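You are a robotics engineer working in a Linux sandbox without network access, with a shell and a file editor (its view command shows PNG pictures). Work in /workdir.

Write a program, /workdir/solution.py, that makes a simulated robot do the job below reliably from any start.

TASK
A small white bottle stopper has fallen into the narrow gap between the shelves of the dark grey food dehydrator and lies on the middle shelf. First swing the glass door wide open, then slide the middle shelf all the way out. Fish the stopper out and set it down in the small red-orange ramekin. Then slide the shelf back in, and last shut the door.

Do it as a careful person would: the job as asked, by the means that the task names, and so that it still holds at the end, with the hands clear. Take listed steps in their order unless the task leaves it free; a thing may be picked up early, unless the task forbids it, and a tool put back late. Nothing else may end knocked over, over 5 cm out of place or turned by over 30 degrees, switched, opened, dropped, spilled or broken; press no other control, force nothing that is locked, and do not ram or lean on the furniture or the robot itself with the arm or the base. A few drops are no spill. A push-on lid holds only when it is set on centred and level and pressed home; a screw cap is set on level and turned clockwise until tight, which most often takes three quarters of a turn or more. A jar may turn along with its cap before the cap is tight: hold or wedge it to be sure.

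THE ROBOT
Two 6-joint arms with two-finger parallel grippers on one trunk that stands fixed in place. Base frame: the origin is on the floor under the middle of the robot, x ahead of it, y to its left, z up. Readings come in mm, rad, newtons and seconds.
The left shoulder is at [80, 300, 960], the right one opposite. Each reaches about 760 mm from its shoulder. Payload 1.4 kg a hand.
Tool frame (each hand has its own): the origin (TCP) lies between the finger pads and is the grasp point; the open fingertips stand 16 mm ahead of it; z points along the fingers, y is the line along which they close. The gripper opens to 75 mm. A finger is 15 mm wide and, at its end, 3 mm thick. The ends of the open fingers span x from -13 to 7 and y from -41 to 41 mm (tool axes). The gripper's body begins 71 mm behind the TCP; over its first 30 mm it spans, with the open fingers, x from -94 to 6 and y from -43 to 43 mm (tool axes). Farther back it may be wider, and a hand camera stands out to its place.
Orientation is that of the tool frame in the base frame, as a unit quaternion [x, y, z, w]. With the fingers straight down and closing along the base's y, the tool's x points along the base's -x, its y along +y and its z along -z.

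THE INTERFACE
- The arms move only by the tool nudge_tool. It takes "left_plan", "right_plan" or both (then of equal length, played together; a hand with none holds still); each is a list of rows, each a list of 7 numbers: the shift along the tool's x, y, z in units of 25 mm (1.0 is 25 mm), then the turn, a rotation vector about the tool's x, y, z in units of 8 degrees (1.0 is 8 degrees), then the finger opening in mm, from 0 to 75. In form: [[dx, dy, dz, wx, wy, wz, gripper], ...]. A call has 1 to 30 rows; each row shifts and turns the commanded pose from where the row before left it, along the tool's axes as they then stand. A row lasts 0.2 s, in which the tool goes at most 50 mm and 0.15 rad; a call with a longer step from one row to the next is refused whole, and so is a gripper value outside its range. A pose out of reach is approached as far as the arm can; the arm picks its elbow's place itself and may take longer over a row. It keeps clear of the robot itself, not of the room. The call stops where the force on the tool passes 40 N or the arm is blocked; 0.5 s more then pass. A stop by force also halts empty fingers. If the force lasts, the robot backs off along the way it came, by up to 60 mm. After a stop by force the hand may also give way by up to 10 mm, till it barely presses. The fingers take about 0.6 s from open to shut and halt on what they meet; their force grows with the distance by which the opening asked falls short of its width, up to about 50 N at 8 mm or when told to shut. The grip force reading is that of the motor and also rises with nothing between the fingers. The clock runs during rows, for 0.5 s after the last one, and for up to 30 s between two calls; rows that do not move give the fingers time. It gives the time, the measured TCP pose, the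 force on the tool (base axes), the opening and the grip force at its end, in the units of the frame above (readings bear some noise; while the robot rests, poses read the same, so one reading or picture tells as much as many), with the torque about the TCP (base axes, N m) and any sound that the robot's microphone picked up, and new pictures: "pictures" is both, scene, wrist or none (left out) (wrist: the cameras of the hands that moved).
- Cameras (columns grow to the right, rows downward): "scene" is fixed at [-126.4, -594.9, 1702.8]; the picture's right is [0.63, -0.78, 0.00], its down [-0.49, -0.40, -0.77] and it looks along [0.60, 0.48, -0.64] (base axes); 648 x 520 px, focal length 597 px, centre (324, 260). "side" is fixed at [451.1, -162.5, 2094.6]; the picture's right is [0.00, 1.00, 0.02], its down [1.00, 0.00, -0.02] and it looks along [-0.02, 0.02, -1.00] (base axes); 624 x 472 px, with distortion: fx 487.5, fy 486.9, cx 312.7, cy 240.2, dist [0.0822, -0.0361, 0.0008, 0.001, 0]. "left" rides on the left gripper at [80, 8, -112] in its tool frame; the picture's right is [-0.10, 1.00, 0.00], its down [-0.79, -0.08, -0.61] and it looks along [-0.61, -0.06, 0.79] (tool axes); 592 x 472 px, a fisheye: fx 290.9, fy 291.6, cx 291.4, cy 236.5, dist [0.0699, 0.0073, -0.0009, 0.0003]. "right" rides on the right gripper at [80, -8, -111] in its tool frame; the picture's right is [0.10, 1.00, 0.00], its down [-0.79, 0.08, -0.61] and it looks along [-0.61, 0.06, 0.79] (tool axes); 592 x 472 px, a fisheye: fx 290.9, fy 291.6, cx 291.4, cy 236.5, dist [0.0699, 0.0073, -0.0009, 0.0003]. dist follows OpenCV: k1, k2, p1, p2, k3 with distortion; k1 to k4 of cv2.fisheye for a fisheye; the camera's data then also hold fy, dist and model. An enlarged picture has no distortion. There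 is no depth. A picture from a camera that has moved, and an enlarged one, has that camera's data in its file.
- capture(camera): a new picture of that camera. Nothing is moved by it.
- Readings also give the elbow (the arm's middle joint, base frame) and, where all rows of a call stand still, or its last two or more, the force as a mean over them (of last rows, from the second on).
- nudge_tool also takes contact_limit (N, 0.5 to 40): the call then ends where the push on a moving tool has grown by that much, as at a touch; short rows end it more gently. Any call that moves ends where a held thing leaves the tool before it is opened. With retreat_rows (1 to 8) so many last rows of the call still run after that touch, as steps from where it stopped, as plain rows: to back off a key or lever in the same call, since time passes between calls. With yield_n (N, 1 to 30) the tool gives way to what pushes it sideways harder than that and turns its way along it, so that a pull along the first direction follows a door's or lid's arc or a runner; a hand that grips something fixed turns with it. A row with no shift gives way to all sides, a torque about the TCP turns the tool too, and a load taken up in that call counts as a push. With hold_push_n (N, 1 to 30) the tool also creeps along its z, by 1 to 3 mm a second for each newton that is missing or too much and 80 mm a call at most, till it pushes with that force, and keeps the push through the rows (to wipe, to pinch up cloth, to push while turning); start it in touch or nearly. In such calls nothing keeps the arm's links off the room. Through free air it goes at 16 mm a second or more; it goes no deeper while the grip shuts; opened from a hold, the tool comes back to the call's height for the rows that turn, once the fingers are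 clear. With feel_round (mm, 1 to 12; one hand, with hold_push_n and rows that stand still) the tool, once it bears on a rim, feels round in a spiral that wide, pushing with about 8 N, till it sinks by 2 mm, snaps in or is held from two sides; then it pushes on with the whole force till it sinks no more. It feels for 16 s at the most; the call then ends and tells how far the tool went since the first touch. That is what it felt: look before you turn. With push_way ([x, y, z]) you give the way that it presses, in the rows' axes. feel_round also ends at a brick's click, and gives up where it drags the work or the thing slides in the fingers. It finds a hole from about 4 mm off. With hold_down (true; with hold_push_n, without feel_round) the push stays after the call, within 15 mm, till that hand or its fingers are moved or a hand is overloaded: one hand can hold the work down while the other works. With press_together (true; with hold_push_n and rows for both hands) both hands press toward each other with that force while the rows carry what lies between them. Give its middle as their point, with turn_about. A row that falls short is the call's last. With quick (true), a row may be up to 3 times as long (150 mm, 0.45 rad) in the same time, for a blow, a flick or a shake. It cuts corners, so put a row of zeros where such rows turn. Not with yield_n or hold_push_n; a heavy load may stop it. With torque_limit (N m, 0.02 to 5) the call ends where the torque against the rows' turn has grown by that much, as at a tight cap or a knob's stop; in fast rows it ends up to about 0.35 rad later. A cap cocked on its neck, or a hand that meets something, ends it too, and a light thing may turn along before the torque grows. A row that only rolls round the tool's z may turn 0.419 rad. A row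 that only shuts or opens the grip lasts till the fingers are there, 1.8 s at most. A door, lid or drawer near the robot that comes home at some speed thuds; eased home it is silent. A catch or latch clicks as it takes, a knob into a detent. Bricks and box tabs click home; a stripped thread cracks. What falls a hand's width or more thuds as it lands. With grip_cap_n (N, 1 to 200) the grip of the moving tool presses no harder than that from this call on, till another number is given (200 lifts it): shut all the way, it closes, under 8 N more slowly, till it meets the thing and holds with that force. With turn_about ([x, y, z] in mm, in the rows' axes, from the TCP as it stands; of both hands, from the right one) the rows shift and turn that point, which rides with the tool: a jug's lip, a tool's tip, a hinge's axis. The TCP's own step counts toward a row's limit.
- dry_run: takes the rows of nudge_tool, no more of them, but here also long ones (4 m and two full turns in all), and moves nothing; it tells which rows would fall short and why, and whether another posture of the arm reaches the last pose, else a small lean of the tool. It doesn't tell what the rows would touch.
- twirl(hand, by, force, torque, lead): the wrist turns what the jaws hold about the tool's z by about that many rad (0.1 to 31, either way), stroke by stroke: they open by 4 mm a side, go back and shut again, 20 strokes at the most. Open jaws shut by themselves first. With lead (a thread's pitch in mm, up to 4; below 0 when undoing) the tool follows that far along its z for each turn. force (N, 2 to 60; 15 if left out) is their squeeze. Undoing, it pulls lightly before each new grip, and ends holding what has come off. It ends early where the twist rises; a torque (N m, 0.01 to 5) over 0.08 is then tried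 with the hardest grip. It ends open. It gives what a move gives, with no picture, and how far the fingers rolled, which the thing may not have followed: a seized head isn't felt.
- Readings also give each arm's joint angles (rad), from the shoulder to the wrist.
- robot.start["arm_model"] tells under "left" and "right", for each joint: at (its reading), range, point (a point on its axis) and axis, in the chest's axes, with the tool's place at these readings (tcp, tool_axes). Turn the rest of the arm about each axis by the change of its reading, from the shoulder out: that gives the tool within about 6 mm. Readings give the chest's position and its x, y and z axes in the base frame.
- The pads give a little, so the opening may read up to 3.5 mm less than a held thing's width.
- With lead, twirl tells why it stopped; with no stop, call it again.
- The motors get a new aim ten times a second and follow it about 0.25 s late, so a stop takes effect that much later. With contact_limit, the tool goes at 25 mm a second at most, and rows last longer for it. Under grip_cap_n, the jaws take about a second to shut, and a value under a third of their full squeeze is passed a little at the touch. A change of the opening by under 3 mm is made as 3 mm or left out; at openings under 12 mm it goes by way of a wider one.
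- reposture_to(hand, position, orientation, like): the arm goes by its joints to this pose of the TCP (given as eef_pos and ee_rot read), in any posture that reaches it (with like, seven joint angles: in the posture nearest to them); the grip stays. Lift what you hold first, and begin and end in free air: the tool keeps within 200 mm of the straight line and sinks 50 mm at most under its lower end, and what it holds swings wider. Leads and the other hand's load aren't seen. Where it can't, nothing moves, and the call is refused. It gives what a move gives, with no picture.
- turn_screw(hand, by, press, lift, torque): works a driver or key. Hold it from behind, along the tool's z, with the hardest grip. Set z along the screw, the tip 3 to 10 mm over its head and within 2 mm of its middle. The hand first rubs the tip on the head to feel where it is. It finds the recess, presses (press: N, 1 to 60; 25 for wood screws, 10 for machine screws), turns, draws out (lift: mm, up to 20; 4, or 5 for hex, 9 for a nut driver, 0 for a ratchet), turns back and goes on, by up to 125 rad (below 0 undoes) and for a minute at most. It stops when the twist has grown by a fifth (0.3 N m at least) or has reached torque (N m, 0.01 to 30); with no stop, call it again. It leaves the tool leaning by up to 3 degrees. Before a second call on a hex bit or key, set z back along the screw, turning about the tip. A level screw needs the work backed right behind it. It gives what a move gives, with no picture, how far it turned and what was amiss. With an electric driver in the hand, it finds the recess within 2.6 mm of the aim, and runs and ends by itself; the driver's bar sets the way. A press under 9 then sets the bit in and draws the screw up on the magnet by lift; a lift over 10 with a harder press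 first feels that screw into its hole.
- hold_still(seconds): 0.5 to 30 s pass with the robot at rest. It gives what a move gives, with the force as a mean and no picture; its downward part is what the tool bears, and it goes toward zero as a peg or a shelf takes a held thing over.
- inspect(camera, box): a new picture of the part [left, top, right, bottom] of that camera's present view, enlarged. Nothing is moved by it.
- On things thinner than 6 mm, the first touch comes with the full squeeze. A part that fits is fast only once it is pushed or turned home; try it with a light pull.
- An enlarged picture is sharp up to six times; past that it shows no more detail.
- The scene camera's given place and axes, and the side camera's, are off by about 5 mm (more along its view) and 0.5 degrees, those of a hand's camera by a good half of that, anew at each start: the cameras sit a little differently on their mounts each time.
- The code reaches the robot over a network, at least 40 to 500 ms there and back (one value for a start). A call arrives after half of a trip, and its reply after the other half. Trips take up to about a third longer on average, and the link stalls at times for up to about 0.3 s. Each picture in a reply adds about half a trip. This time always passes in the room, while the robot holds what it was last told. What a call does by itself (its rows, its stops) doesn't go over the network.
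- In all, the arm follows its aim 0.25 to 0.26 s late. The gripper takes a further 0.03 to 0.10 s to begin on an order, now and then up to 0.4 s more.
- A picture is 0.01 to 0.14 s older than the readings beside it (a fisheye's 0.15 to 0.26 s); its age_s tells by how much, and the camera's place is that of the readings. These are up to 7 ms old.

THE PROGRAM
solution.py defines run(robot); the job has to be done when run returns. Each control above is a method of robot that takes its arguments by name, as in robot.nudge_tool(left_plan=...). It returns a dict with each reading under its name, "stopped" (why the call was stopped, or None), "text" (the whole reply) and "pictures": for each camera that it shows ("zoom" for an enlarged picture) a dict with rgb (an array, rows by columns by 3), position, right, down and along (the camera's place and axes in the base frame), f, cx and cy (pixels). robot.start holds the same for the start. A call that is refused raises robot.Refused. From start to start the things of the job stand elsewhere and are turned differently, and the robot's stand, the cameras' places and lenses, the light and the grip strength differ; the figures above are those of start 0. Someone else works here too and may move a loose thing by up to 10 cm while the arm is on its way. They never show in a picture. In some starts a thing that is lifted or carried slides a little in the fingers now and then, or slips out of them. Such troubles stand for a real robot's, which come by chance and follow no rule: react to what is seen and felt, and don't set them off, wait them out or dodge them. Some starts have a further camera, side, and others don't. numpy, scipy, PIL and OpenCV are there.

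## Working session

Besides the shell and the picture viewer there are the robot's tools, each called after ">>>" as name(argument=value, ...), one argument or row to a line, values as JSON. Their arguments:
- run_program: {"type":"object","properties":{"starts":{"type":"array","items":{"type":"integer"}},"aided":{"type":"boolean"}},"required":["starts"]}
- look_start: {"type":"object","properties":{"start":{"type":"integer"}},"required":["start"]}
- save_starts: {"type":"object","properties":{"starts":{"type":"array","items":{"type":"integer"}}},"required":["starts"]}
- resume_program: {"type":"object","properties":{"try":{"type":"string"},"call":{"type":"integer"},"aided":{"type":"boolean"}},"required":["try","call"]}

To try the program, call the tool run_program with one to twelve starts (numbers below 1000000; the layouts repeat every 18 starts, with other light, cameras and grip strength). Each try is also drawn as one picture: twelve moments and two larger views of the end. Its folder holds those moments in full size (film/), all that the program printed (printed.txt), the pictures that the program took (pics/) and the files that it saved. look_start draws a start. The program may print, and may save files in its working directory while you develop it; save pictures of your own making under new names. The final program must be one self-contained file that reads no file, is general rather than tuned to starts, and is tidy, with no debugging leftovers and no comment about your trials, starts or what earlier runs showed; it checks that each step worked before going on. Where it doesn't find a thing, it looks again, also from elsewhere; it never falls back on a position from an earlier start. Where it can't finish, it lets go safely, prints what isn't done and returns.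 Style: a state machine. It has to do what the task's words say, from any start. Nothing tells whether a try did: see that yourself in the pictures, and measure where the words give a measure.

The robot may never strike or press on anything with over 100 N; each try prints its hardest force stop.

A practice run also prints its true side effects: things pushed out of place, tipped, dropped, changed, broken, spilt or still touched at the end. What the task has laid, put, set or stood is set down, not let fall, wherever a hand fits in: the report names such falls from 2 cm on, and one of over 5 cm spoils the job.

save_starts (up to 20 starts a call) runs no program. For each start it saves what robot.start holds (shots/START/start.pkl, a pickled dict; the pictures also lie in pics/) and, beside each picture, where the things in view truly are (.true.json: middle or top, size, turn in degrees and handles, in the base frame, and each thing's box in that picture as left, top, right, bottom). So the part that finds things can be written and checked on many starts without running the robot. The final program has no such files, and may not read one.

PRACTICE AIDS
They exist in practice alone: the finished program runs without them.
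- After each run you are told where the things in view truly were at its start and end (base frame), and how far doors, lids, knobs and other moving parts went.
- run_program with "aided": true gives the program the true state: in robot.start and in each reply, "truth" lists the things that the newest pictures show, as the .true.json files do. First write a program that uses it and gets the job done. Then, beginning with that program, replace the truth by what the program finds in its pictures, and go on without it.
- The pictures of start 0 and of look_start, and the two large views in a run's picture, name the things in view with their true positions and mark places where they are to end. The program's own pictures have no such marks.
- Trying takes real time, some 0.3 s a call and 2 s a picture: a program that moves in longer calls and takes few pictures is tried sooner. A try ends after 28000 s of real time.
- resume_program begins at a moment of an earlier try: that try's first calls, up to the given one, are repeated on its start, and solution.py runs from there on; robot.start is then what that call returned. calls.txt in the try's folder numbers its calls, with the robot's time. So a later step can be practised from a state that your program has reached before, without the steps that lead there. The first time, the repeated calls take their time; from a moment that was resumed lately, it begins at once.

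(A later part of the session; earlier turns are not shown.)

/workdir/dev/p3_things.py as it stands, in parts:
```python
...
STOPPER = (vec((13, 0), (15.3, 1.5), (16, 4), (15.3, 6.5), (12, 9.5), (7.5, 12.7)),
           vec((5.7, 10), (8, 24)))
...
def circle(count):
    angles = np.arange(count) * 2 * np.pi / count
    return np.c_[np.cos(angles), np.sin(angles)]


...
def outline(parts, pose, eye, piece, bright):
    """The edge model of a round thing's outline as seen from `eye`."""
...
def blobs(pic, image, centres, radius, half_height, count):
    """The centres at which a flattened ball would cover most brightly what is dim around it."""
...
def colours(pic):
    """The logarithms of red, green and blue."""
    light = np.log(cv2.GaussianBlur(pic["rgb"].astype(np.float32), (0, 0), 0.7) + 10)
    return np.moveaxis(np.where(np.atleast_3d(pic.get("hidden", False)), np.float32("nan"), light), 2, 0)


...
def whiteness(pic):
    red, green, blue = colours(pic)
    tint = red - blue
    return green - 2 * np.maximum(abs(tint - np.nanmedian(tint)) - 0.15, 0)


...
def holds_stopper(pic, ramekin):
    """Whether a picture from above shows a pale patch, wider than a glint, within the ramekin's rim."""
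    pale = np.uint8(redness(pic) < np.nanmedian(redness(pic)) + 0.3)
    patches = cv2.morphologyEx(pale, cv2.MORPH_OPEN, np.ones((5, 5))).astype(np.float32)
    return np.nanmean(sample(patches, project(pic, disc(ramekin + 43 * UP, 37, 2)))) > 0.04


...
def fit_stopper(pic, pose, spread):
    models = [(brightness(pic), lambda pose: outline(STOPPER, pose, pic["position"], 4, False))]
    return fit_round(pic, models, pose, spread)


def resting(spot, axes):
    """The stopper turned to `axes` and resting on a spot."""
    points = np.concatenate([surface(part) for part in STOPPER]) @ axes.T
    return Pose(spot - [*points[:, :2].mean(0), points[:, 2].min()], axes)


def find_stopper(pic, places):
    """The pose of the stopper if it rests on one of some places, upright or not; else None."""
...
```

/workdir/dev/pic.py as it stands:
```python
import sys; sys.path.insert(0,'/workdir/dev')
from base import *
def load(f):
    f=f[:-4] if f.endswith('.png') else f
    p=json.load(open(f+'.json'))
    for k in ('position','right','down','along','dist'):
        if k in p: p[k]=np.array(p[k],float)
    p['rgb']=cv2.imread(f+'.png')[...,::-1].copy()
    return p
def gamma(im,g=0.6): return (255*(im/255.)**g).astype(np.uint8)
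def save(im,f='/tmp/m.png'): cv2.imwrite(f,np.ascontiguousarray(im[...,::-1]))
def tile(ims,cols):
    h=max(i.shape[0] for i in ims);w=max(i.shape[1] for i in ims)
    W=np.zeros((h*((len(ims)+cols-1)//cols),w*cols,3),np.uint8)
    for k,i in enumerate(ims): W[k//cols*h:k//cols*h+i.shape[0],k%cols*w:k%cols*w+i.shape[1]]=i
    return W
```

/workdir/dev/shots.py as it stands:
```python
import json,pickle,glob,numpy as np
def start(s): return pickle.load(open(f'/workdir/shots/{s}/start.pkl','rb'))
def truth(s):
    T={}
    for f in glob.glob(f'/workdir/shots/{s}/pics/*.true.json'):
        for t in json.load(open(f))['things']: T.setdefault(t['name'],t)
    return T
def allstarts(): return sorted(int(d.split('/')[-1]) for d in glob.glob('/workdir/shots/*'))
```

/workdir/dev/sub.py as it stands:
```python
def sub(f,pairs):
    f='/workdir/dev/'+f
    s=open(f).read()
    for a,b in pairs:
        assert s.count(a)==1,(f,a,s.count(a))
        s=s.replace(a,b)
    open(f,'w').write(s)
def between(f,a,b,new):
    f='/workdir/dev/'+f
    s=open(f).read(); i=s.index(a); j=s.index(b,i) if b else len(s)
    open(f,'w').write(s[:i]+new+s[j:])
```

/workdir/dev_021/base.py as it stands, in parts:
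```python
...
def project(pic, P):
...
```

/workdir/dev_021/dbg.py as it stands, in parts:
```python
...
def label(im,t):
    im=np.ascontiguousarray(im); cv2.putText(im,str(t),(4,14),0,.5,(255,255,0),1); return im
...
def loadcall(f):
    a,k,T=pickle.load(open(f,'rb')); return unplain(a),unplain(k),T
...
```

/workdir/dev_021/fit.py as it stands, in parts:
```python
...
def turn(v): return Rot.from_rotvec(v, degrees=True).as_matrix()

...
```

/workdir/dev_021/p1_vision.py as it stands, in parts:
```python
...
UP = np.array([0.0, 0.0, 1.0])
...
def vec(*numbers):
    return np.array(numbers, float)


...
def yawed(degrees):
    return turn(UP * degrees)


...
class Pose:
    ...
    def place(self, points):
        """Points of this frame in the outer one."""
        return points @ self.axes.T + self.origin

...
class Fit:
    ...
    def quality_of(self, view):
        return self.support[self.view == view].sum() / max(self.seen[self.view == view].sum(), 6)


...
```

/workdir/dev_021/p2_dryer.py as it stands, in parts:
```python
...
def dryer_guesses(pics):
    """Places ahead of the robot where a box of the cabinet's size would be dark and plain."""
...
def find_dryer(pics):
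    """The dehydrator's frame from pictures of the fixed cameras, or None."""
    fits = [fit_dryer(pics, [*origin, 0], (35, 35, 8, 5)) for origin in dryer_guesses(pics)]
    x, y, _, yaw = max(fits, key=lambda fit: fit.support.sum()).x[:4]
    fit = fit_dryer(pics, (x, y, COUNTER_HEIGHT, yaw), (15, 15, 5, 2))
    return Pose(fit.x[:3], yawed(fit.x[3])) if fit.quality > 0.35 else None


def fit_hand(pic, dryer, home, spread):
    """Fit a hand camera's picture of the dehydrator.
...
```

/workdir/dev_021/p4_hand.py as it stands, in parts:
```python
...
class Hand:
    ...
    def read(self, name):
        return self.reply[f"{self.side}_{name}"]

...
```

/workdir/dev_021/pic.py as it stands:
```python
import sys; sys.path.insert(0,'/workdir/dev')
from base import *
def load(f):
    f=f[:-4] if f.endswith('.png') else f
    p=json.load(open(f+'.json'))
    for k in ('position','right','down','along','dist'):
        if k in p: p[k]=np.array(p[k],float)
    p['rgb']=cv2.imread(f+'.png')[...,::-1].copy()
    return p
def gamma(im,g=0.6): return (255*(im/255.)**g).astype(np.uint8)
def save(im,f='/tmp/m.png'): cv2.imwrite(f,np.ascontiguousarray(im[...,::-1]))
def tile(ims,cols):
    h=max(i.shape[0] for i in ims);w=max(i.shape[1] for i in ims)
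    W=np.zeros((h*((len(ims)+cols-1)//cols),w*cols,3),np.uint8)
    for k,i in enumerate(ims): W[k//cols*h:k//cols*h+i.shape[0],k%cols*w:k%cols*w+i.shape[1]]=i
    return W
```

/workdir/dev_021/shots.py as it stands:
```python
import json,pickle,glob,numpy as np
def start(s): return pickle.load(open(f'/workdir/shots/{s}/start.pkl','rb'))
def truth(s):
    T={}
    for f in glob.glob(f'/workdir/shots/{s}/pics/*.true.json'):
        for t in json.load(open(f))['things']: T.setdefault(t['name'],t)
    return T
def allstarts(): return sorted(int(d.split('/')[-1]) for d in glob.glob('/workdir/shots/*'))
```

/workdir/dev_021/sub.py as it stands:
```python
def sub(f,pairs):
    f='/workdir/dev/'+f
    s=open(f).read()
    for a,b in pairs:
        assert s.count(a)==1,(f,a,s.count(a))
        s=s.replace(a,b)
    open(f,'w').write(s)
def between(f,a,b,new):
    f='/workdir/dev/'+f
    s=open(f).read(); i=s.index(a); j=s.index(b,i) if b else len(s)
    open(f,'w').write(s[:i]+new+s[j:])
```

View /tmp/m.png

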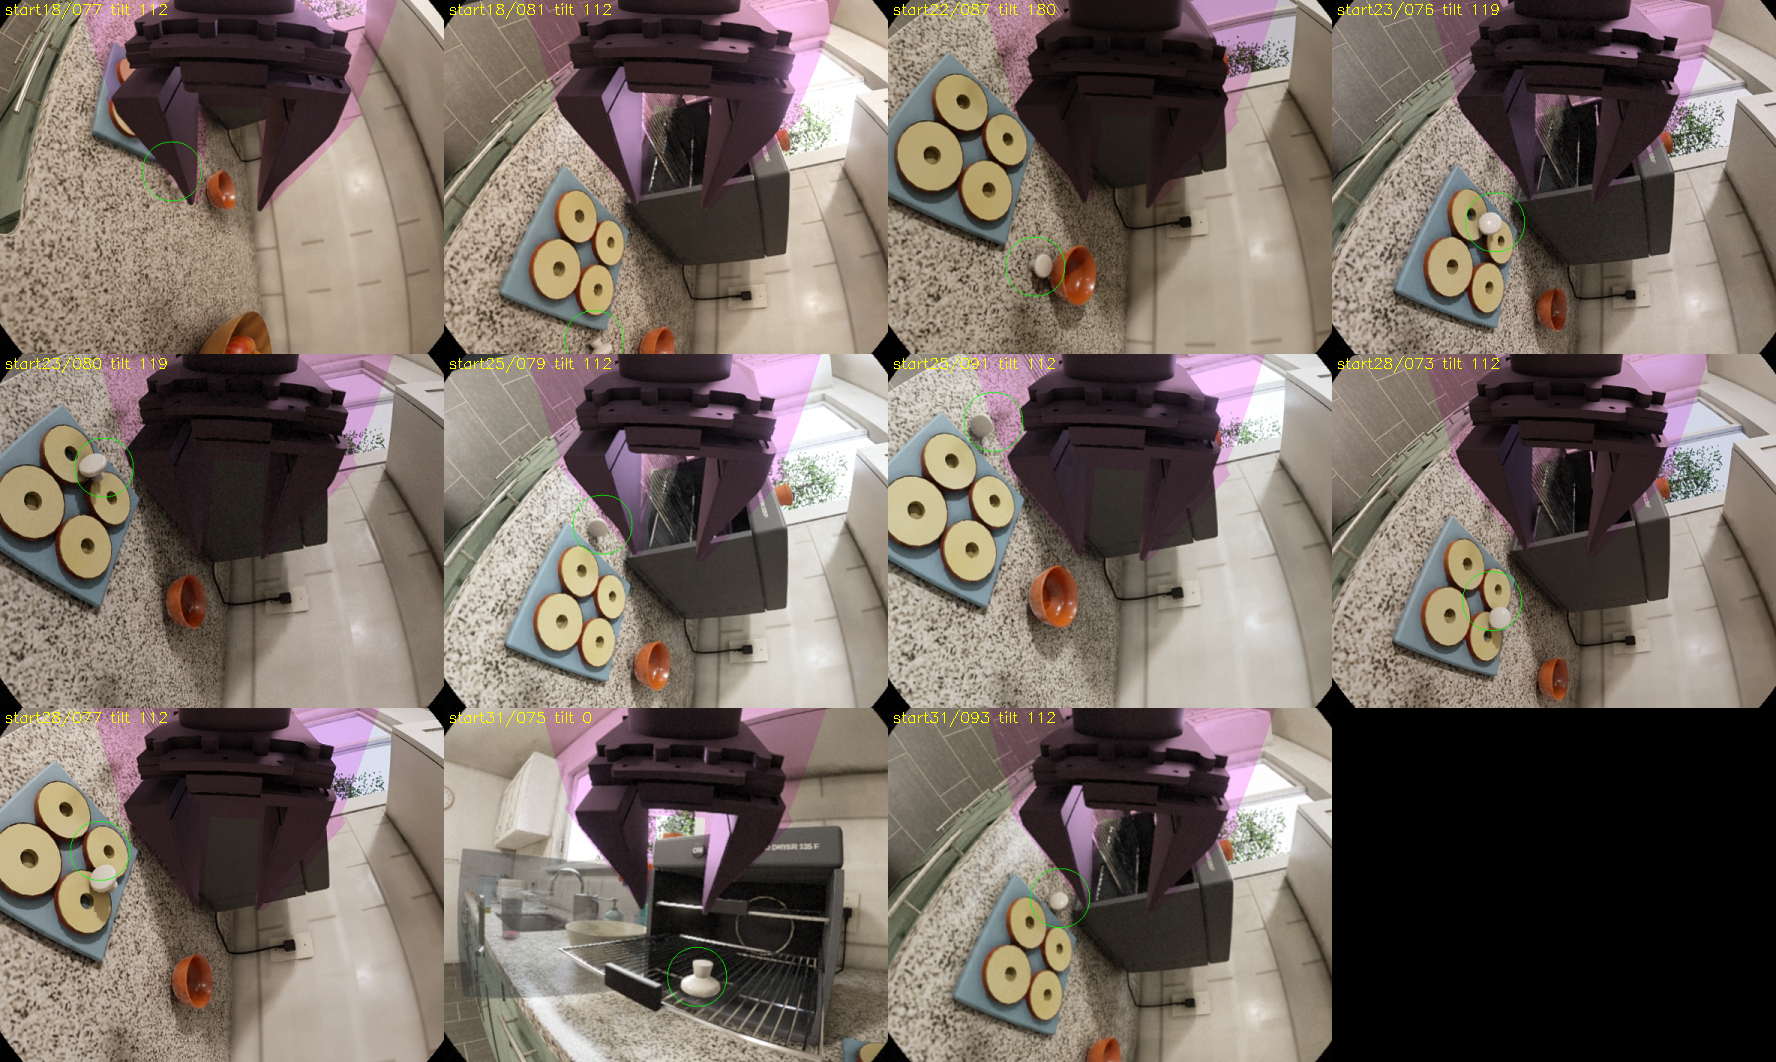

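```bash
cd /workdir; sed -i 's/37, 2)))) > 0.04/37, 2)))) > 0.055/' dev/p3_things.py; cat > /tmp/t8.py <<'E'
exec(open('/workdir/dev/dbg.py').read())
FN=['18/081','22/087','23/076','23/080','25/079','25/091','28/073','28/077','31/075','31/093']
ims=[]
def pale(p,k):
    R,G,B=colours(p)
    tint=R-B
    w=G-3*np.maximum(abs(tint-np.nanmedian(tint))-0.12,0)
    w=np.where(np.isnan(w),np.nanmedian(w),w).astype(np.float32)
    ker=cv2.getStructuringElement(cv2.MORPH_ELLIPSE,(k,k))
    return cv2.morphologyEx(w,cv2.MORPH_OPEN,ker)
for f in FN:
    a,k,T=loadcall('runs/020_start%s_find_stopper.pkl'%f); p=a[0]; c=np.array(T['bottle stopper']['centre'])
    u,v=project(p,c); row=[cv2.getRectSubPix(p['rgb'],(140,140),(float(u),float(v)))]
    for kk in (5,11):
        w=pale(p,kk); g=np.uint8(np.clip((w-3.2)*100,0,255))
        row.append(np.dstack([cv2.getRectSubPix(g,(140,140),(float(u),float(v)))]*3))
    ims.append(label(cv2.resize(np.hstack(row),None,fx=1.8,fy=1.8,interpolation=cv2.INTER_CUBIC),f))
save(tile(ims,2))
E
python3 /tmp/t8.py
```

```text
(no output)
```

View /tmp/m.png

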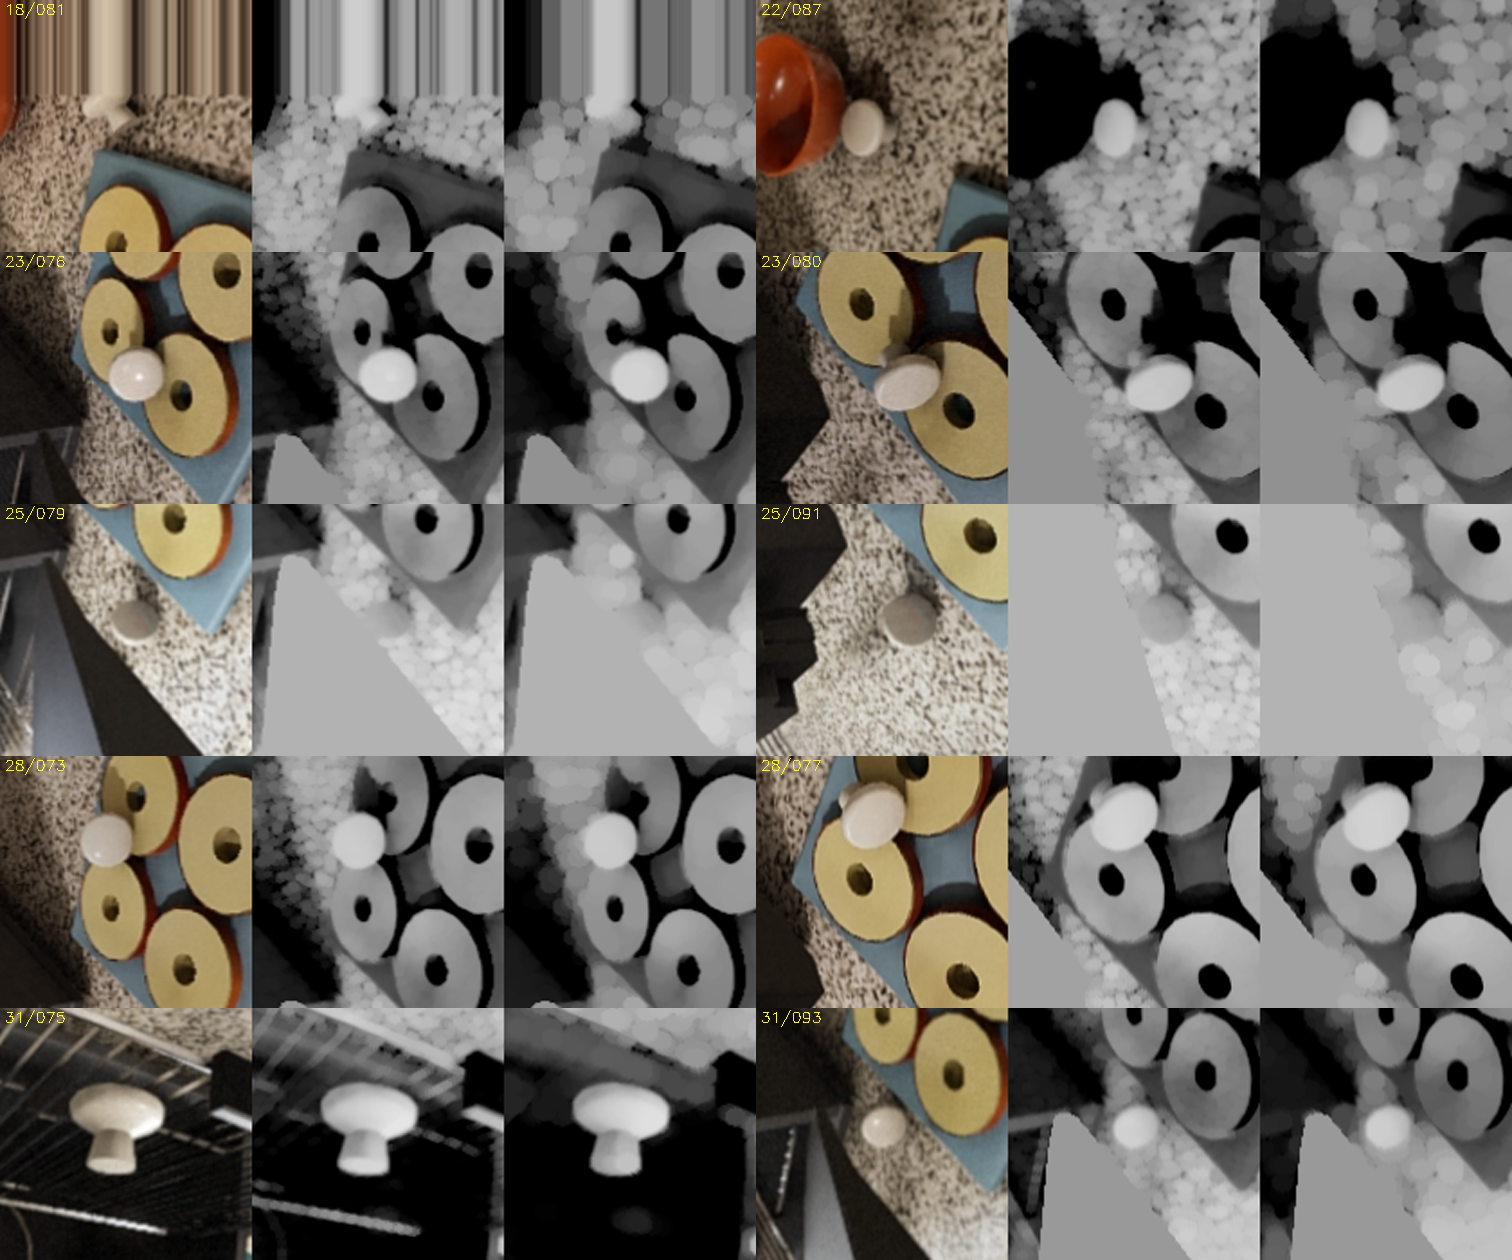

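```bash
cd /workdir; cat > /tmp/t9.py <<'E'
exec(open('/workdir/dev/dbg.py').read())
def plainness(pic):
    red, green, blue = colours(pic)
    grain = cv2.medianBlur(np.nan_to_num(abs(green - cv2.GaussianBlur(green, (0, 0), 1.5)),nan=1), 5)
    grain = cv2.GaussianBlur(grain,(0,0),1.5)
    tint = cv2.GaussianBlur(red - blue,(0,0),1)
    tint = tint - np.nanmedian(tint)
    dim = np.maximum(np.nanpercentile(green, 60) - 0.5 - green, 0)
    return np.exp(-(grain / 0.015) ** 2 - (tint / 0.2) ** 2 - (dim / 0.3) ** 2).astype(np.float32)
if __name__=='__main__':
  FN=['18/081','22/087','23/076','23/080','25/079','25/091','28/073','28/077','31/075','31/093']
  ims=[]
  for f in FN+['a','b']:
    fn='runs/020_start%s_find_stopper.pkl'%f if '/' in f else sorted(glob.glob('runs/021_start%s/*find_stopper.pkl'%{'a':700007,'b':345678}[f]))[0]
    a,k,T=loadcall(fn); p=a[0]; c=np.array(T['bottle stopper']['centre']) if T else find_stopper(*a).origin
    u,v=project(p,c); row=[cv2.getRectSubPix(p['rgb'],(200,200),(float(u),float(v)))]
    g=np.uint8(np.nan_to_num(plainness(p),nan=.2)*255)
    row.append(np.dstack([cv2.getRectSubPix(g,(200,200),(float(u),float(v)))]*3))
    ims.append(label(cv2.resize(np.hstack(row),None,fx=1.2,fy=1.2,interpolation=cv2.INTER_CUBIC),f))
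  save(tile(ims,3))
E
python3 /tmp/t9.py
```

```text
(no output)
```

View /tmp/m.png

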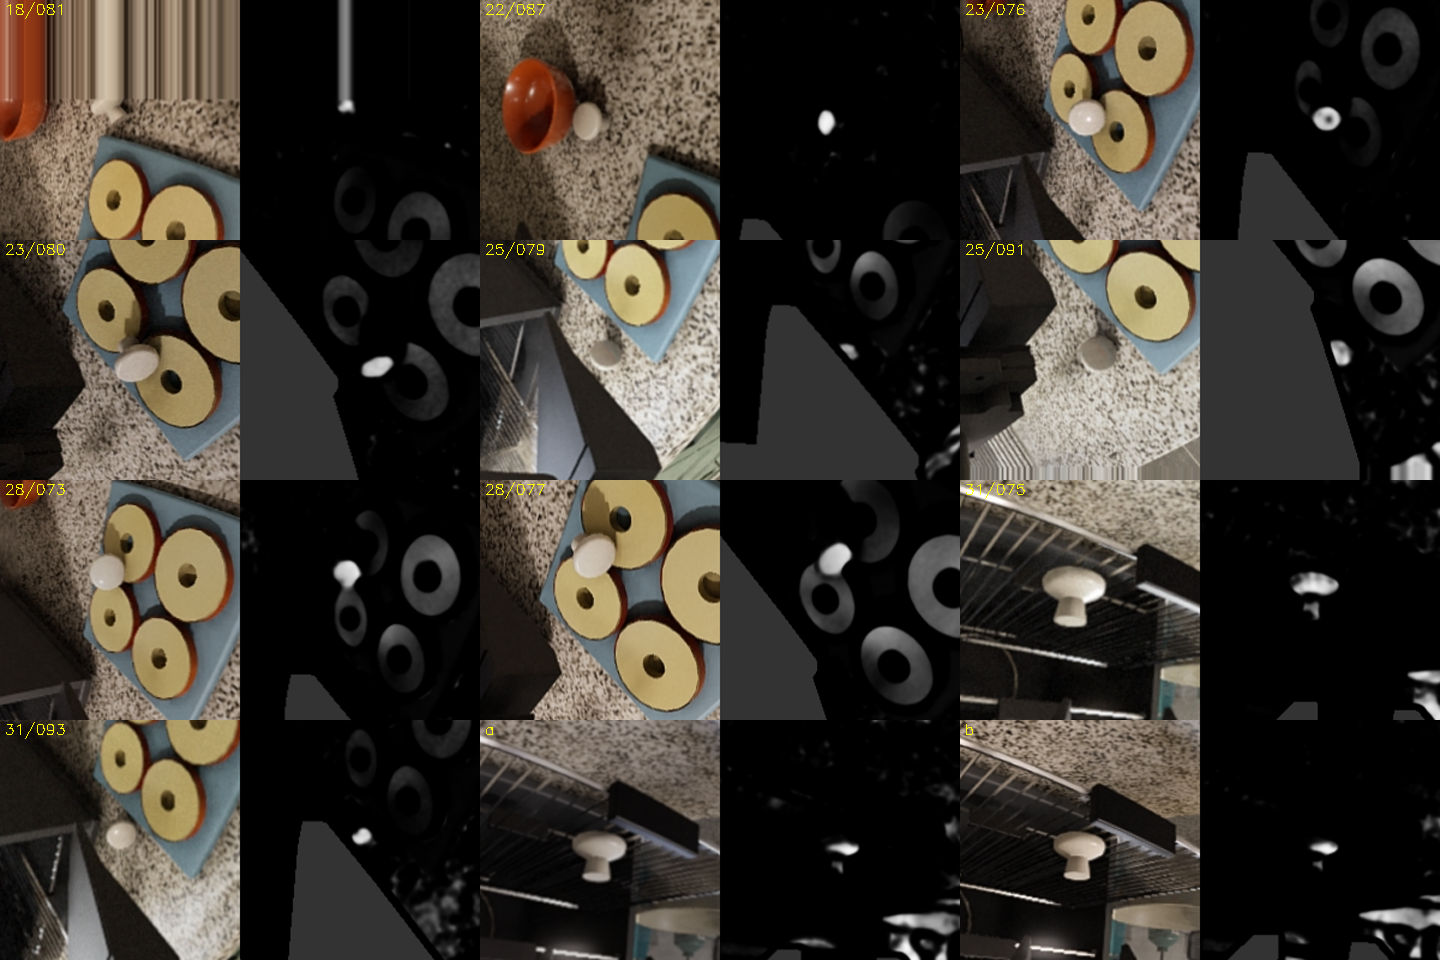

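```bash
cd /workdir; grep -h -B3 "  find_stopper" runs/021_*/log.txt | grep fit_stopper | awk '{print $NF}' | sort | tr '\n' ' '; echo; cat > /tmp/t10.py <<'E'
__name__='x'
exec(open('/tmp/t9.py').read())
seen=set()
for fn in sorted(glob.glob('runs/020_*/*find_stopper.pkl')):
    a,k,T=loadcall(fn); p,places=a; c=np.array(T['bottle stopper']['centre'])
    key=(fn[:16],tuple(np.round(p['position']/25)),tuple(np.round(c/10)))
    if key in seen: continue
    seen.add(key)
    pl=plainness(p); u,v=project(p,c)
    vis=0<u<592 and 0<v<472 and not p['hidden'][int(v),int(u)]
    out=[]
    for cen,m in blobs(p,pl,places+14*UP,11,11,3):
        d=np.linalg.norm(project(p,cen)-[u,v])
        out.append('%s%.2f(r%d)'%('*' if d<35 else ' ',m,np.linalg.norm(cen-p['position'])))
    print(fn[14:-17],'shelf' if places[0,2]>980 else 'cntr ','vis' if vis else '   ','tilt %3d z %d'%(T['bottle stopper']['tilt'],c[2]),*out)
E
python3 /tmp/t10.py
```

```text
0.55 0.56 0.56 0.57 0.57 0.58 0.58 0.58 0.58 0.59 0.59 0.59 0.60 0.61 0.62 0.79 0.81 0.81 0.81 0.83 0.83 0.83 0.84 0.84 0.85 0.86 0.87 0.87 0.87 0.88 0.88 0.88 0.89 0.89 0.89 0.89 0.90 0.90 0.90 0.90 0.90 0.90 0.91 0.91 0.91 0.92 0.92 0.92 0.92 0.92 0.93 0.93 0.93 0.94 0.95 
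18/051 shelf vis tilt   0 z 1038  0.37(r286)  0.23(r279) *0.17(r196)
18/055 shelf vis tilt   0 z 1038  0.45(r263)  0.24(r269) *0.23(r153)
18/077 cntr      tilt 112 z 926  0.46(r218)  0.01(r216)  0.01(r226)
18/081 cntr  vis tilt 112 z 926  0.17(r265)  0.15(r274)  0.14(r301)
18/085 cntr  vis tilt 112 z 926  0.28(r261)  0.19(r223)  0.18(r232)
18/089 cntr      tilt 112 z 926  0.23(r266)  0.00(r244)  0.00(r284)
18/093 shelf     tilt 112 z 926  0.36(r287)  0.22(r280)  0.14(r274)
18/096 shelf     tilt 112 z 926  0.45(r342)  0.27(r350)  0.05(r358)
18/120 cntr      tilt 112 z 926  0.18(r270)  0.01(r247)  0.00(r234)
18/125 cntr  vis tilt 112 z 926  0.31(r262)  0.19(r221)  0.19(r255)
18/129 cntr      tilt 112 z 926  0.19(r268)  0.01(r246)  0.00(r285)
22/051 shelf vis tilt   0 z 1038  0.14(r287)  0.06(r274) *0.01(r200)
22/055 shelf vis tilt   0 z 1038  0.37(r257)  0.12(r264) *0.11(r166)
22/087 cntr  vis tilt 180 z 926 *0.39(r318)  0.26(r223)  0.26(r267)
22/092 cntr  vis tilt 180 z 926  0.18(r282)  0.17(r314)  0.13(r293)
23/052 shelf vis tilt   0 z 1038  0.25(r282)  0.06(r269)  0.05(r289)
23/056 shelf vis tilt   0 z 1038  0.32(r260) *0.14(r163)  0.10(r267)
23/076 cntr  vis tilt 119 z 943 *0.70(r326)  0.17(r269) *0.15(r337)
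23/080 cntr  vis tilt 119 z 943 *0.44(r285)  0.22(r238)  0.21(r225)
23/084 cntr      tilt 119 z 943  0.01(r221)  0.00(r229)  0.00(r272)
23/088 shelf     tilt 119 z 943  0.24(r285)  0.05(r272)  0.04(r295)
23/091 shelf vis tilt 119 z 943  0.26(r343)  0.10(r336)  0.05(r352)
23/096 cntr  vis tilt 119 z 943  0.12(r239)  0.01(r224)  0.00(r229)
23/101 cntr  vis tilt 119 z 943 *0.44(r284)  0.25(r223)  0.21(r236)
23/113 cntr  vis tilt 119 z 943 *0.75(r255) *0.73(r269) *0.73(r285)
23/128 cntr  vis tilt 119 z 943 *0.41(r291)  0.25(r230)  0.21(r239)
23/157 cntr  vis tilt 119 z 943 *0.61(r276) *0.23(r262)  0.12(r319)
25/051 shelf vis tilt   0 z 1038  0.17(r291) *0.09(r207)  0.06(r299)
25/055 shelf vis tilt   0 z 1038  0.30(r268)  0.26(r255) *0.21(r162)
25/079 cntr  vis tilt 112 z 926  0.36(r275)  0.35(r236)  0.34(r311)
25/083 shelf     tilt 112 z 926  0.19(r296)  0.10(r289)  0.06(r303)
25/086 shelf vis tilt 112 z 926  0.33(r351)  0.10(r359)  0.02(r370)
25/091 cntr      tilt 112 z 926  0.54(r276)  0.45(r247)  0.42(r249)
25/095 cntr      tilt 112 z 926  0.57(r229)  0.04(r226)  0.03(r280)
25/099 cntr      tilt 112 z 926  0.14(r251)  0.04(r232)  0.02(r280)
25/116 cntr      tilt 112 z 926  0.46(r181)  0.35(r173)  0.24(r167)
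25/142 shelf vis tilt 112 z 926  0.34(r352)  0.17(r360)  0.02(r369)
28/051 shelf vis tilt   0 z 1038  0.14(r288)  0.04(r275) *0.03(r207)
28/055 shelf vis tilt   0 z 1038  0.27(r263)  0.18(r166)  0.16(r251)
28/073 cntr  vis tilt 112 z 944 *0.76(r351) *0.33(r364)  0.33(r271)
28/077 cntr  vis tilt 112 z 944  0.70(r273)  0.43(r266)  0.36(r236)
28/081 cntr      tilt 112 z 944  0.02(r228)  0.01(r313)  0.01(r233)
28/085 cntr  vis tilt 112 z 944  0.02(r228)  0.01(r253)  0.00(r236)
28/089 shelf     tilt 112 z 944  0.08(r288)  0.01(r277)  0.01(r232)
28/092 shelf vis tilt 112 z 944  0.30(r350)  0.12(r358)  0.07(r342)
28/116 cntr  vis tilt 112 z 944  0.23(r185)  0.19(r182)  0.17(r88)
28/138 shelf vis tilt 112 z 944  0.27(r349)  0.17(r357)  0.08(r365)
28/152 cntr  vis tilt 112 z 944  0.01(r249)  0.00(r234)  0.00(r225)
31/050 shelf vis tilt   0 z 1038  0.15(r283) *0.07(r204) *0.01(r190)
31/054 shelf vis tilt   0 z 1038  0.26(r255)  0.26(r266) *0.23(r165)
31/075 shelf vis tilt   0 z 1038 *0.19(r174)  0.17(r282)  0.15(r289)
31/079 shelf vis tilt   0 z 1038 *0.31(r167)  0.24(r286)  0.18(r291)
31/093 cntr  vis tilt 112 z 926 *0.43(r363)  0.18(r271)  0.16(r310)
31/097 cntr      tilt 112 z 926  0.24(r229)  0.22(r235)  0.22(r270)
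31/101 shelf     tilt 112 z 926  0.09(r283)  0.06(r292)  0.02(r335)
31/104 shelf vis tilt 112 z 926  0.24(r343)  0.12(r351)  0.02(r360)
31/109 cntr      tilt 112 z 926  0.10(r295)  0.08(r317)  0.07(r284)
31/113 cntr  vis tilt 112 z 926  0.13(r248)  0.09(r240)  0.04(r228)
31/118 cntr      tilt 112 z 926  0.26(r231)  0.24(r242)  0.23(r229)
31/126 cntr      tilt 112 z 926  0.09(r285)  0.09(r297)  0.07(r275)
31/130 cntr      tilt 112 z 926  0.26(r143)  0.24(r324)  0.19(r139)
31/141 cntr  vis tilt 112 z 926 *0.27(r363)  0.18(r273)  0.14(r296)
```

```bash
cd /workdir; cat > /tmp/t11.py <<'E'
exec(open('/workdir/dev/dbg.py').read())
def plain_mask(pic):
    red, green, blue = colours(pic)
    grain = cv2.medianBlur(np.nan_to_num(abs(green - cv2.GaussianBlur(green, (0, 0), 1.5)),nan=1), 5)
    grain = cv2.GaussianBlur(grain,(0,0),1.5)
    tint = cv2.GaussianBlur(green - blue,(0,0),1)
    tint = tint - np.nanmedian(tint)
    return np.uint8((grain<0.016)&(abs(tint)<0.1)&(green>np.nanpercentile(green,60)-0.7))
seen=set(); ims=[]
for fn in sorted(glob.glob('runs/020_*/*find_stopper.pkl')):
    a,k,T=loadcall(fn); p,places=a; c=np.array(T['bottle stopper']['centre'])
    if places[0,2]>980: continue
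    key=(fn[:16],tuple(np.round(p['position']/25)),tuple(np.round(c/10)))
    if key in seen: continue
    seen.add(key)
    u,v=project(p,c)
    vis=0<u<592 and 0<v<472 and not p['hidden'][int(v),int(u)] and np.linalg.norm((places-c)[:,:2],axis=1).min()<10
    m=plain_mask(p); px=project(p,places+12*UP); out=[]
    for con in cv2.findContours(m,cv2.RETR_EXTERNAL,cv2.CHAIN_APPROX_NONE)[0]:
        cen,rad=cv2.minEnclosingCircle(con); d=np.linalg.norm(px-cen,axis=1); j=d.argmin()
        if d[j]>5 or rad<4: continue
        rng=np.linalg.norm(places[j]+12*UP-p['position']); size=2*(rad+3.5)*rng/p['f']; fill=cv2.contourArea(con)/np.pi/rad**2
        true=np.linalg.norm(np.array(cen)-[u,v])<35
        if (20<size<45 and fill>.3) or (true and size>15):
            out.append('%s[s%d f%.2f r%d]'%('*' if true else '',size,fill,rng))
            im=p['rgb'].copy(); cv2.drawContours(im,[con],-1,(0,255,0) if true else (255,0,0),1)
            ims.append(label(cv2.resize(cv2.getRectSubPix(im,(80,80),cen),None,fx=2,fy=2),'%s s%d f%.2f'%(fn[14:-17],size,fill)))
    print(fn[14:-17],'vis' if vis else '   ','z %d'%c[2],*out)
save(tile(ims,9))
E
python3 /tmp/t11.py
```

```text
18/077     z 926
18/081 vis z 926 [s30 f0.32 r219]
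18/085 vis z 926 *[s27 f0.46 r257]
18/089     z 926
18/120     z 926
18/125 vis z 926 *[s27 f0.41 r253]
18/129     z 926
22/087 vis z 926 *[s29 f0.65 r319]
22/092     z 926
23/076 vis z 943 *[s33 f0.81 r327]
23/080 vis z 943 *[s33 f0.53 r286]
23/084     z 943
23/096     z 943
23/101 vis z 943 *[s34 f0.51 r289]
23/113 vis z 943 *[s42 f0.76 r287]
23/128 vis z 943 *[s34 f0.52 r296]
23/157 vis z 943
25/079 vis z 926 *[s26 f0.43 r347]
25/091     z 926 *[s32 f0.58 r329]
25/095     z 926
25/099     z 926 [s20 f0.35 r234]
25/116     z 926 [s21 f0.34 r113]
28/073 vis z 944 *[s37 f0.78 r356]
28/077 vis z 944 *[s35 f0.68 r276]
28/081     z 944
28/085     z 944 [s21 f0.35 r229]
28/116 vis z 944
28/152     z 944
31/093 vis z 926 *[s28 f0.68 r365]
31/097     z 926
31/109     z 926 [s28 f0.35 r304] [s24 f0.34 r281]
31/113     z 926 [s23 f0.41 r229]
31/118     z 926
31/126     z 926 [s27 f0.36 r306]
31/130     z 926 [s20 f0.47 r342]
31/141 vis z 926 [s22 f0.47 r294] *[s24 f0.77 r364]
```

View /tmp/m.png

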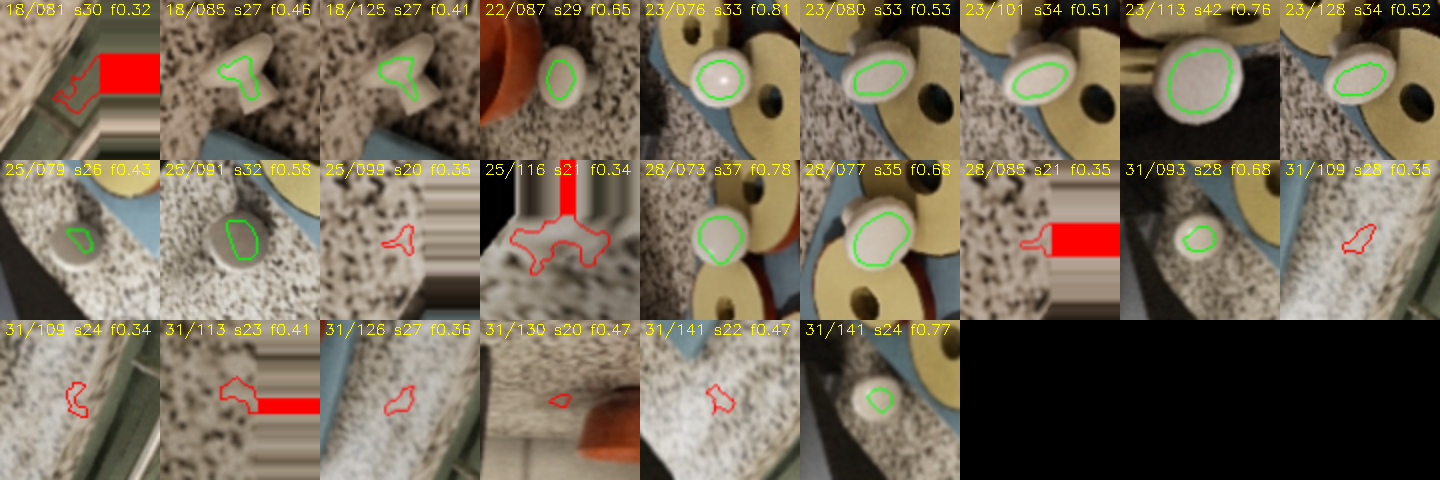

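```bash
cd /workdir; cat > /tmp/e.py <<'E'
exec(open('/workdir/dev/sub.py').read())
between('p3_things.py','def find_stopper(',None,'''def plain_spots(pic, places):
    """Those of some places over which a picture shows a smooth, colourless patch of the stopper's size."""
    _, green, blue = colours(pic)
    grain = cv2.medianBlur(np.nan_to_num(abs(green - cv2.GaussianBlur(green, (0, 0), 1.5)), nan=1), 5)
    tint = cv2.GaussianBlur(green - blue, (0, 0), 1)
    plain = ((cv2.GaussianBlur(grain, (0, 0), 1.5) < 0.016) & (abs(tint - np.nanmedian(tint)) < 0.1)
             & (green > np.nanpercentile(green, 60) - 0.7))
    pixels, spots = project(pic, places + 15 * UP), []
    for patch in cv2.findContours(np.uint8(plain), cv2.RETR_LIST, cv2.CHAIN_APPROX_NONE)[0]:
        middle, radius = cv2.minEnclosingCircle(patch)
        misses = np.linalg.norm(pixels - middle, axis=1)
        spot, fill = places[misses.argmin()], cv2.contourArea(patch) / (np.pi * radius ** 2)
        size = 2 * (radius + 3.5) * np.linalg.norm(spot + 15 * UP - pic["position"]) / pic["f"]
        if misses.min() < 8 and 23 < size < 45 and fill > 0.38:
            spots.append(spot)
    return spots


def best_fit(fits):
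    """The pose and quality of the best of some fits."""
    return max(((pose, fit.quality) for pose, fit in fits), key=lambda found: found[1], default=(None, 0))


def fit_toppled(pic, spots, spread):
    """Fits of the stopper lying on its side, or standing either way up, at some spots."""
    ways = [(np.eye(3), 0.01), (turn(vec(180, 0, 0)), 0.01),
            *((yawed(heading) @ turn(vec(0, 112, 0)), 20) for heading in range(0, 360, 45))]
    return [fit_stopper(pic, resting(spot, axes), (*spread, 2, 2, spin)) for spot in spots for axes, spin in ways]


def find_stopper(pic, places):
    """The pose of the stopper if it rests on one of some places of a shelf, upright or not; else None."""
    light = whiteness(pic)
    pose, quality = best_fit(fit_stopper(pic, resting(centre - 5 * UP, np.eye(3)), (6, 6, 3, 1, 1, 0.01))
                             for centre, _ in blobs(pic, light, places + 5 * UP, 15.5, 5.5, 8))
    if quality < 0.8:
        spots = [centre - 12 * UP for centre, _ in blobs(pic, light, places + 12 * UP, 12, 11, 4)]
        toppled, rival = best_fit(fit_toppled(pic, spots, (7, 7, 3)))
        if rival > max(quality, 0.72):
            return toppled
    return pose if quality > 0.68 else None


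def find_fallen_stopper(pic, places):
    """The pose of the stopper if it lies on one of some places of the counter; else None."""
    pose, quality = best_fit(fit_toppled(pic, plain_spots(pic, places), (5, 5, 6)))
    return pose if quality > 0.5 else None
''')
E
python3 /tmp/e.py; cat > /tmp/t12.py <<'E'
exec(open('/workdir/dev/dbg.py').read())
seen=set(); ims=[]
for fn in sorted(sum([glob.glob(g) for g in sys.argv[1:]],[])):
    a,k,T=loadcall(fn); p,places=a; c=np.array(T['bottle stopper']['centre'])
    if places[0,2]>980: continue
    key=(fn[:16],tuple(np.round(p['position']/25)),tuple(np.round(c/10)))
    if key in seen: continue
    seen.add(key)
    for spot in plain_spots(p,places):
        fits=fit_toppled(p,[spot],(5,5,6)); pose,q=best_fit(fits)
        cen=project(p,spot+15*UP); true=np.linalg.norm(cen-project(p,c))<40
        S=100; K=2
        im=cv2.resize(cv2.getRectSubPix(p['rgb'],(S,S),tuple(cen)),None,fx=K,fy=K,interpolation=cv2.INTER_CUBIC)
        for e in (project(p,outline(STOPPER,pose,p['position'],4,False)[:,0])-cen+(S-1)/2+.5)*K: cv2.circle(im,tuple(np.int32(e)),1,(0,255,0) if true else (255,0,0),-1)
        mid=pose.place(9*UP)
        print(fn[14:].split('_')[0],'*' if true else ' ','q %.2f'%q,'tilt %d/%d'%(np.degrees(np.arccos(pose.axes[2,2])),T['bottle stopper']['tilt']),'err',mid-c,'range %d'%np.linalg.norm(mid-p['position']),'dist err %.0f'%(np.linalg.norm(mid-p['position'])-np.linalg.norm(c-p['position'])))
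        ims.append(label(im,'%s q%.2f'%(fn[14:].split('_')[0],q)))
save(tile(ims,7))
E
python3 /tmp/t12.py 'runs/020_*/*find_stopper.pkl'
```

```text
18/085 * q 0.77 tilt 113/112 err [  4.1 -17.3   4.9] range 253 dist err -3
18/125 * q 0.75 tilt 112/112 err [  3.6 -13.5   6.1] range 248 dist err -5
22/087 * q 0.87 tilt 178/180 err [7.6 3.  2.7] range 315 dist err 4
23/076 * q 0.89 tilt 112/119 err [ 1.2 -2.1 -6.4] range 318 dist err 4
23/080 * q 0.78 tilt 113/119 err [-7.8 -8.  -3.5] range 272 dist err -5
23/101 * q 0.75 tilt 115/119 err [-7.5 -5.1 -1.6] range 270 dist err -4
23/113 * q 0.65 tilt 111/119 err [29.4 17.2 -6.9] range 257 dist err 35
23/128 * q 0.84 tilt 116/119 err [-7.7 -4.4 -2.2] range 277 dist err -3
23/157 * q 0.73 tilt 110/119 err [18.2 16.2 -8.7] range 277 dist err 26
25/079 * q 0.72 tilt 112/112 err [ -3.4 -15.7   4.6] range 340 dist err -14
25/091 * q 0.68 tilt 112/112 err [ -9.5 -23.4   2.7] range 325 dist err -20
28/073 * q 0.87 tilt 112/112 err [ 37.1 -10.6  -7.3] range 340 dist err 28
28/077 * q 0.84 tilt 111/112 err [ 25.1 -20.8  -4.6] range 260 dist err 2
31/093 * q 0.80 tilt 111/112 err [ -1.3 -11.5   4.3] range 363 dist err -10
31/113   q 0.62 tilt 179/112 err [  95.1 -264.4    2.7] range 228 dist err -119
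31/141 * q 0.80 tilt 112/112 err [-9.4 -7.   6.6] range 361 dist err -13
```

View /tmp/m.png

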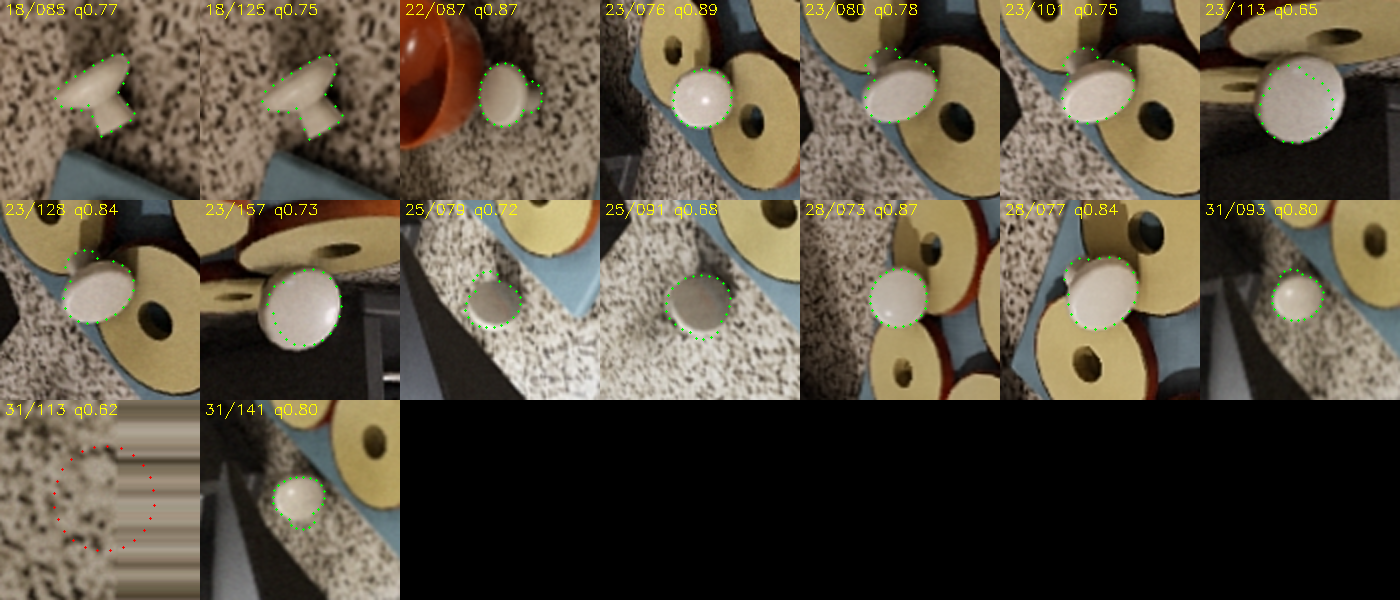

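```bash
cd /workdir; cat > /tmp/t13.py <<'E'
exec(open('/workdir/dev/dbg.py').read())
def sight_dryer(pic):
    fits = [(fit_hand(pic, Pose(origin, np.eye(3)), np.zeros(8), (30, 30, 15, 3, 3, 6, 0.1, 0.1)), origin) for origin in dryer_guesses([pic])]
    fit, origin = max(fits, key=lambda found: found[0].support.sum())
    tcp = pic["tool"].origin
    return (origin - tcp - fit.x[:3]) @ turn(fit.x[3:6]) + tcp, -fit.x[5], fit.quality_of(0)
for d in sorted(glob.glob('runs/021_*'))[:8]:
    fn=sorted(glob.glob(d+'/*fit_hand.pkl'))[0]
    a,k,T=loadcall(fn); p,dr=a[:2]; yaw=np.degrees(np.arctan2(dr.axes[1,0],dr.axes[0,0]))
    t=time.time(); f=find_dryer([p]); t1=time.time()-t
    t=time.time(); o,y,q=sight_dryer(p)
    print(d[9:],dr.origin,'%.1f'%yaw,'| find_dryer',None if f is None else (f.origin-dr.origin,round(np.degrees(np.arctan2(f.axes[1,0],f.axes[0,0]))-yaw,1)),'%.1fs'%t1,'| sight',o-dr.origin,'%.1f q %.2f %.1fs'%(y-yaw,q,time.time()-t))
E
python3 /tmp/t13.py 2>&1 | grep -v Warn
```

```text
start100001 [582.4 134.7 907.5] 0.2 | find_dryer None 3.1s | sight [ -4.4  -9.2 -10.6] 1.3 q 0.52 3.4s
start123456 [613.9 126.7 912.8] 0.2 | find_dryer None 3.0s | sight [-144.8   77.7    9.8] -10.4 q 0.26 3.6s
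start200002 [651.   78.  909.5] -0.1 | find_dryer None 3.2s | sight [-199.7   55.4   18.6] -4.3 q 0.24 3.8s
start234567 [583.4 117.9 909.7] 0.3 | find_dryer None 3.2s | sight [-124.5   92.4   -3.2] 0.5 q 0.33 3.6s
start300003 [582.2 122.  916.6] 0.1 | find_dryer None 2.9s | sight [234.3 -38.3 -51.6] 2.3 q 0.34 3.5s
start345678 [586.7 129.4 908.2] 0.2 | find_dryer (array([154.6,   6.5,   3.3]), np.float64(-3.5)) 2.9s | sight [126.1 -29.1 -20.6] 4.5 q 0.36 3.4s
start400004 [583.8 114.5 908.2] 0.1 | find_dryer None 2.6s | sight [ 1.4  8.8 31.8] -0.8 q 0.50 3.3s
start500005 [581.8 130.4 913.7] 0.1 | find_dryer (array([-132.9, -333.1,    4.6]), np.float64(2.3)) 3.4s | sight [-55.7 146.1 -22.3] -12.1 q 0.25 4.0s
```

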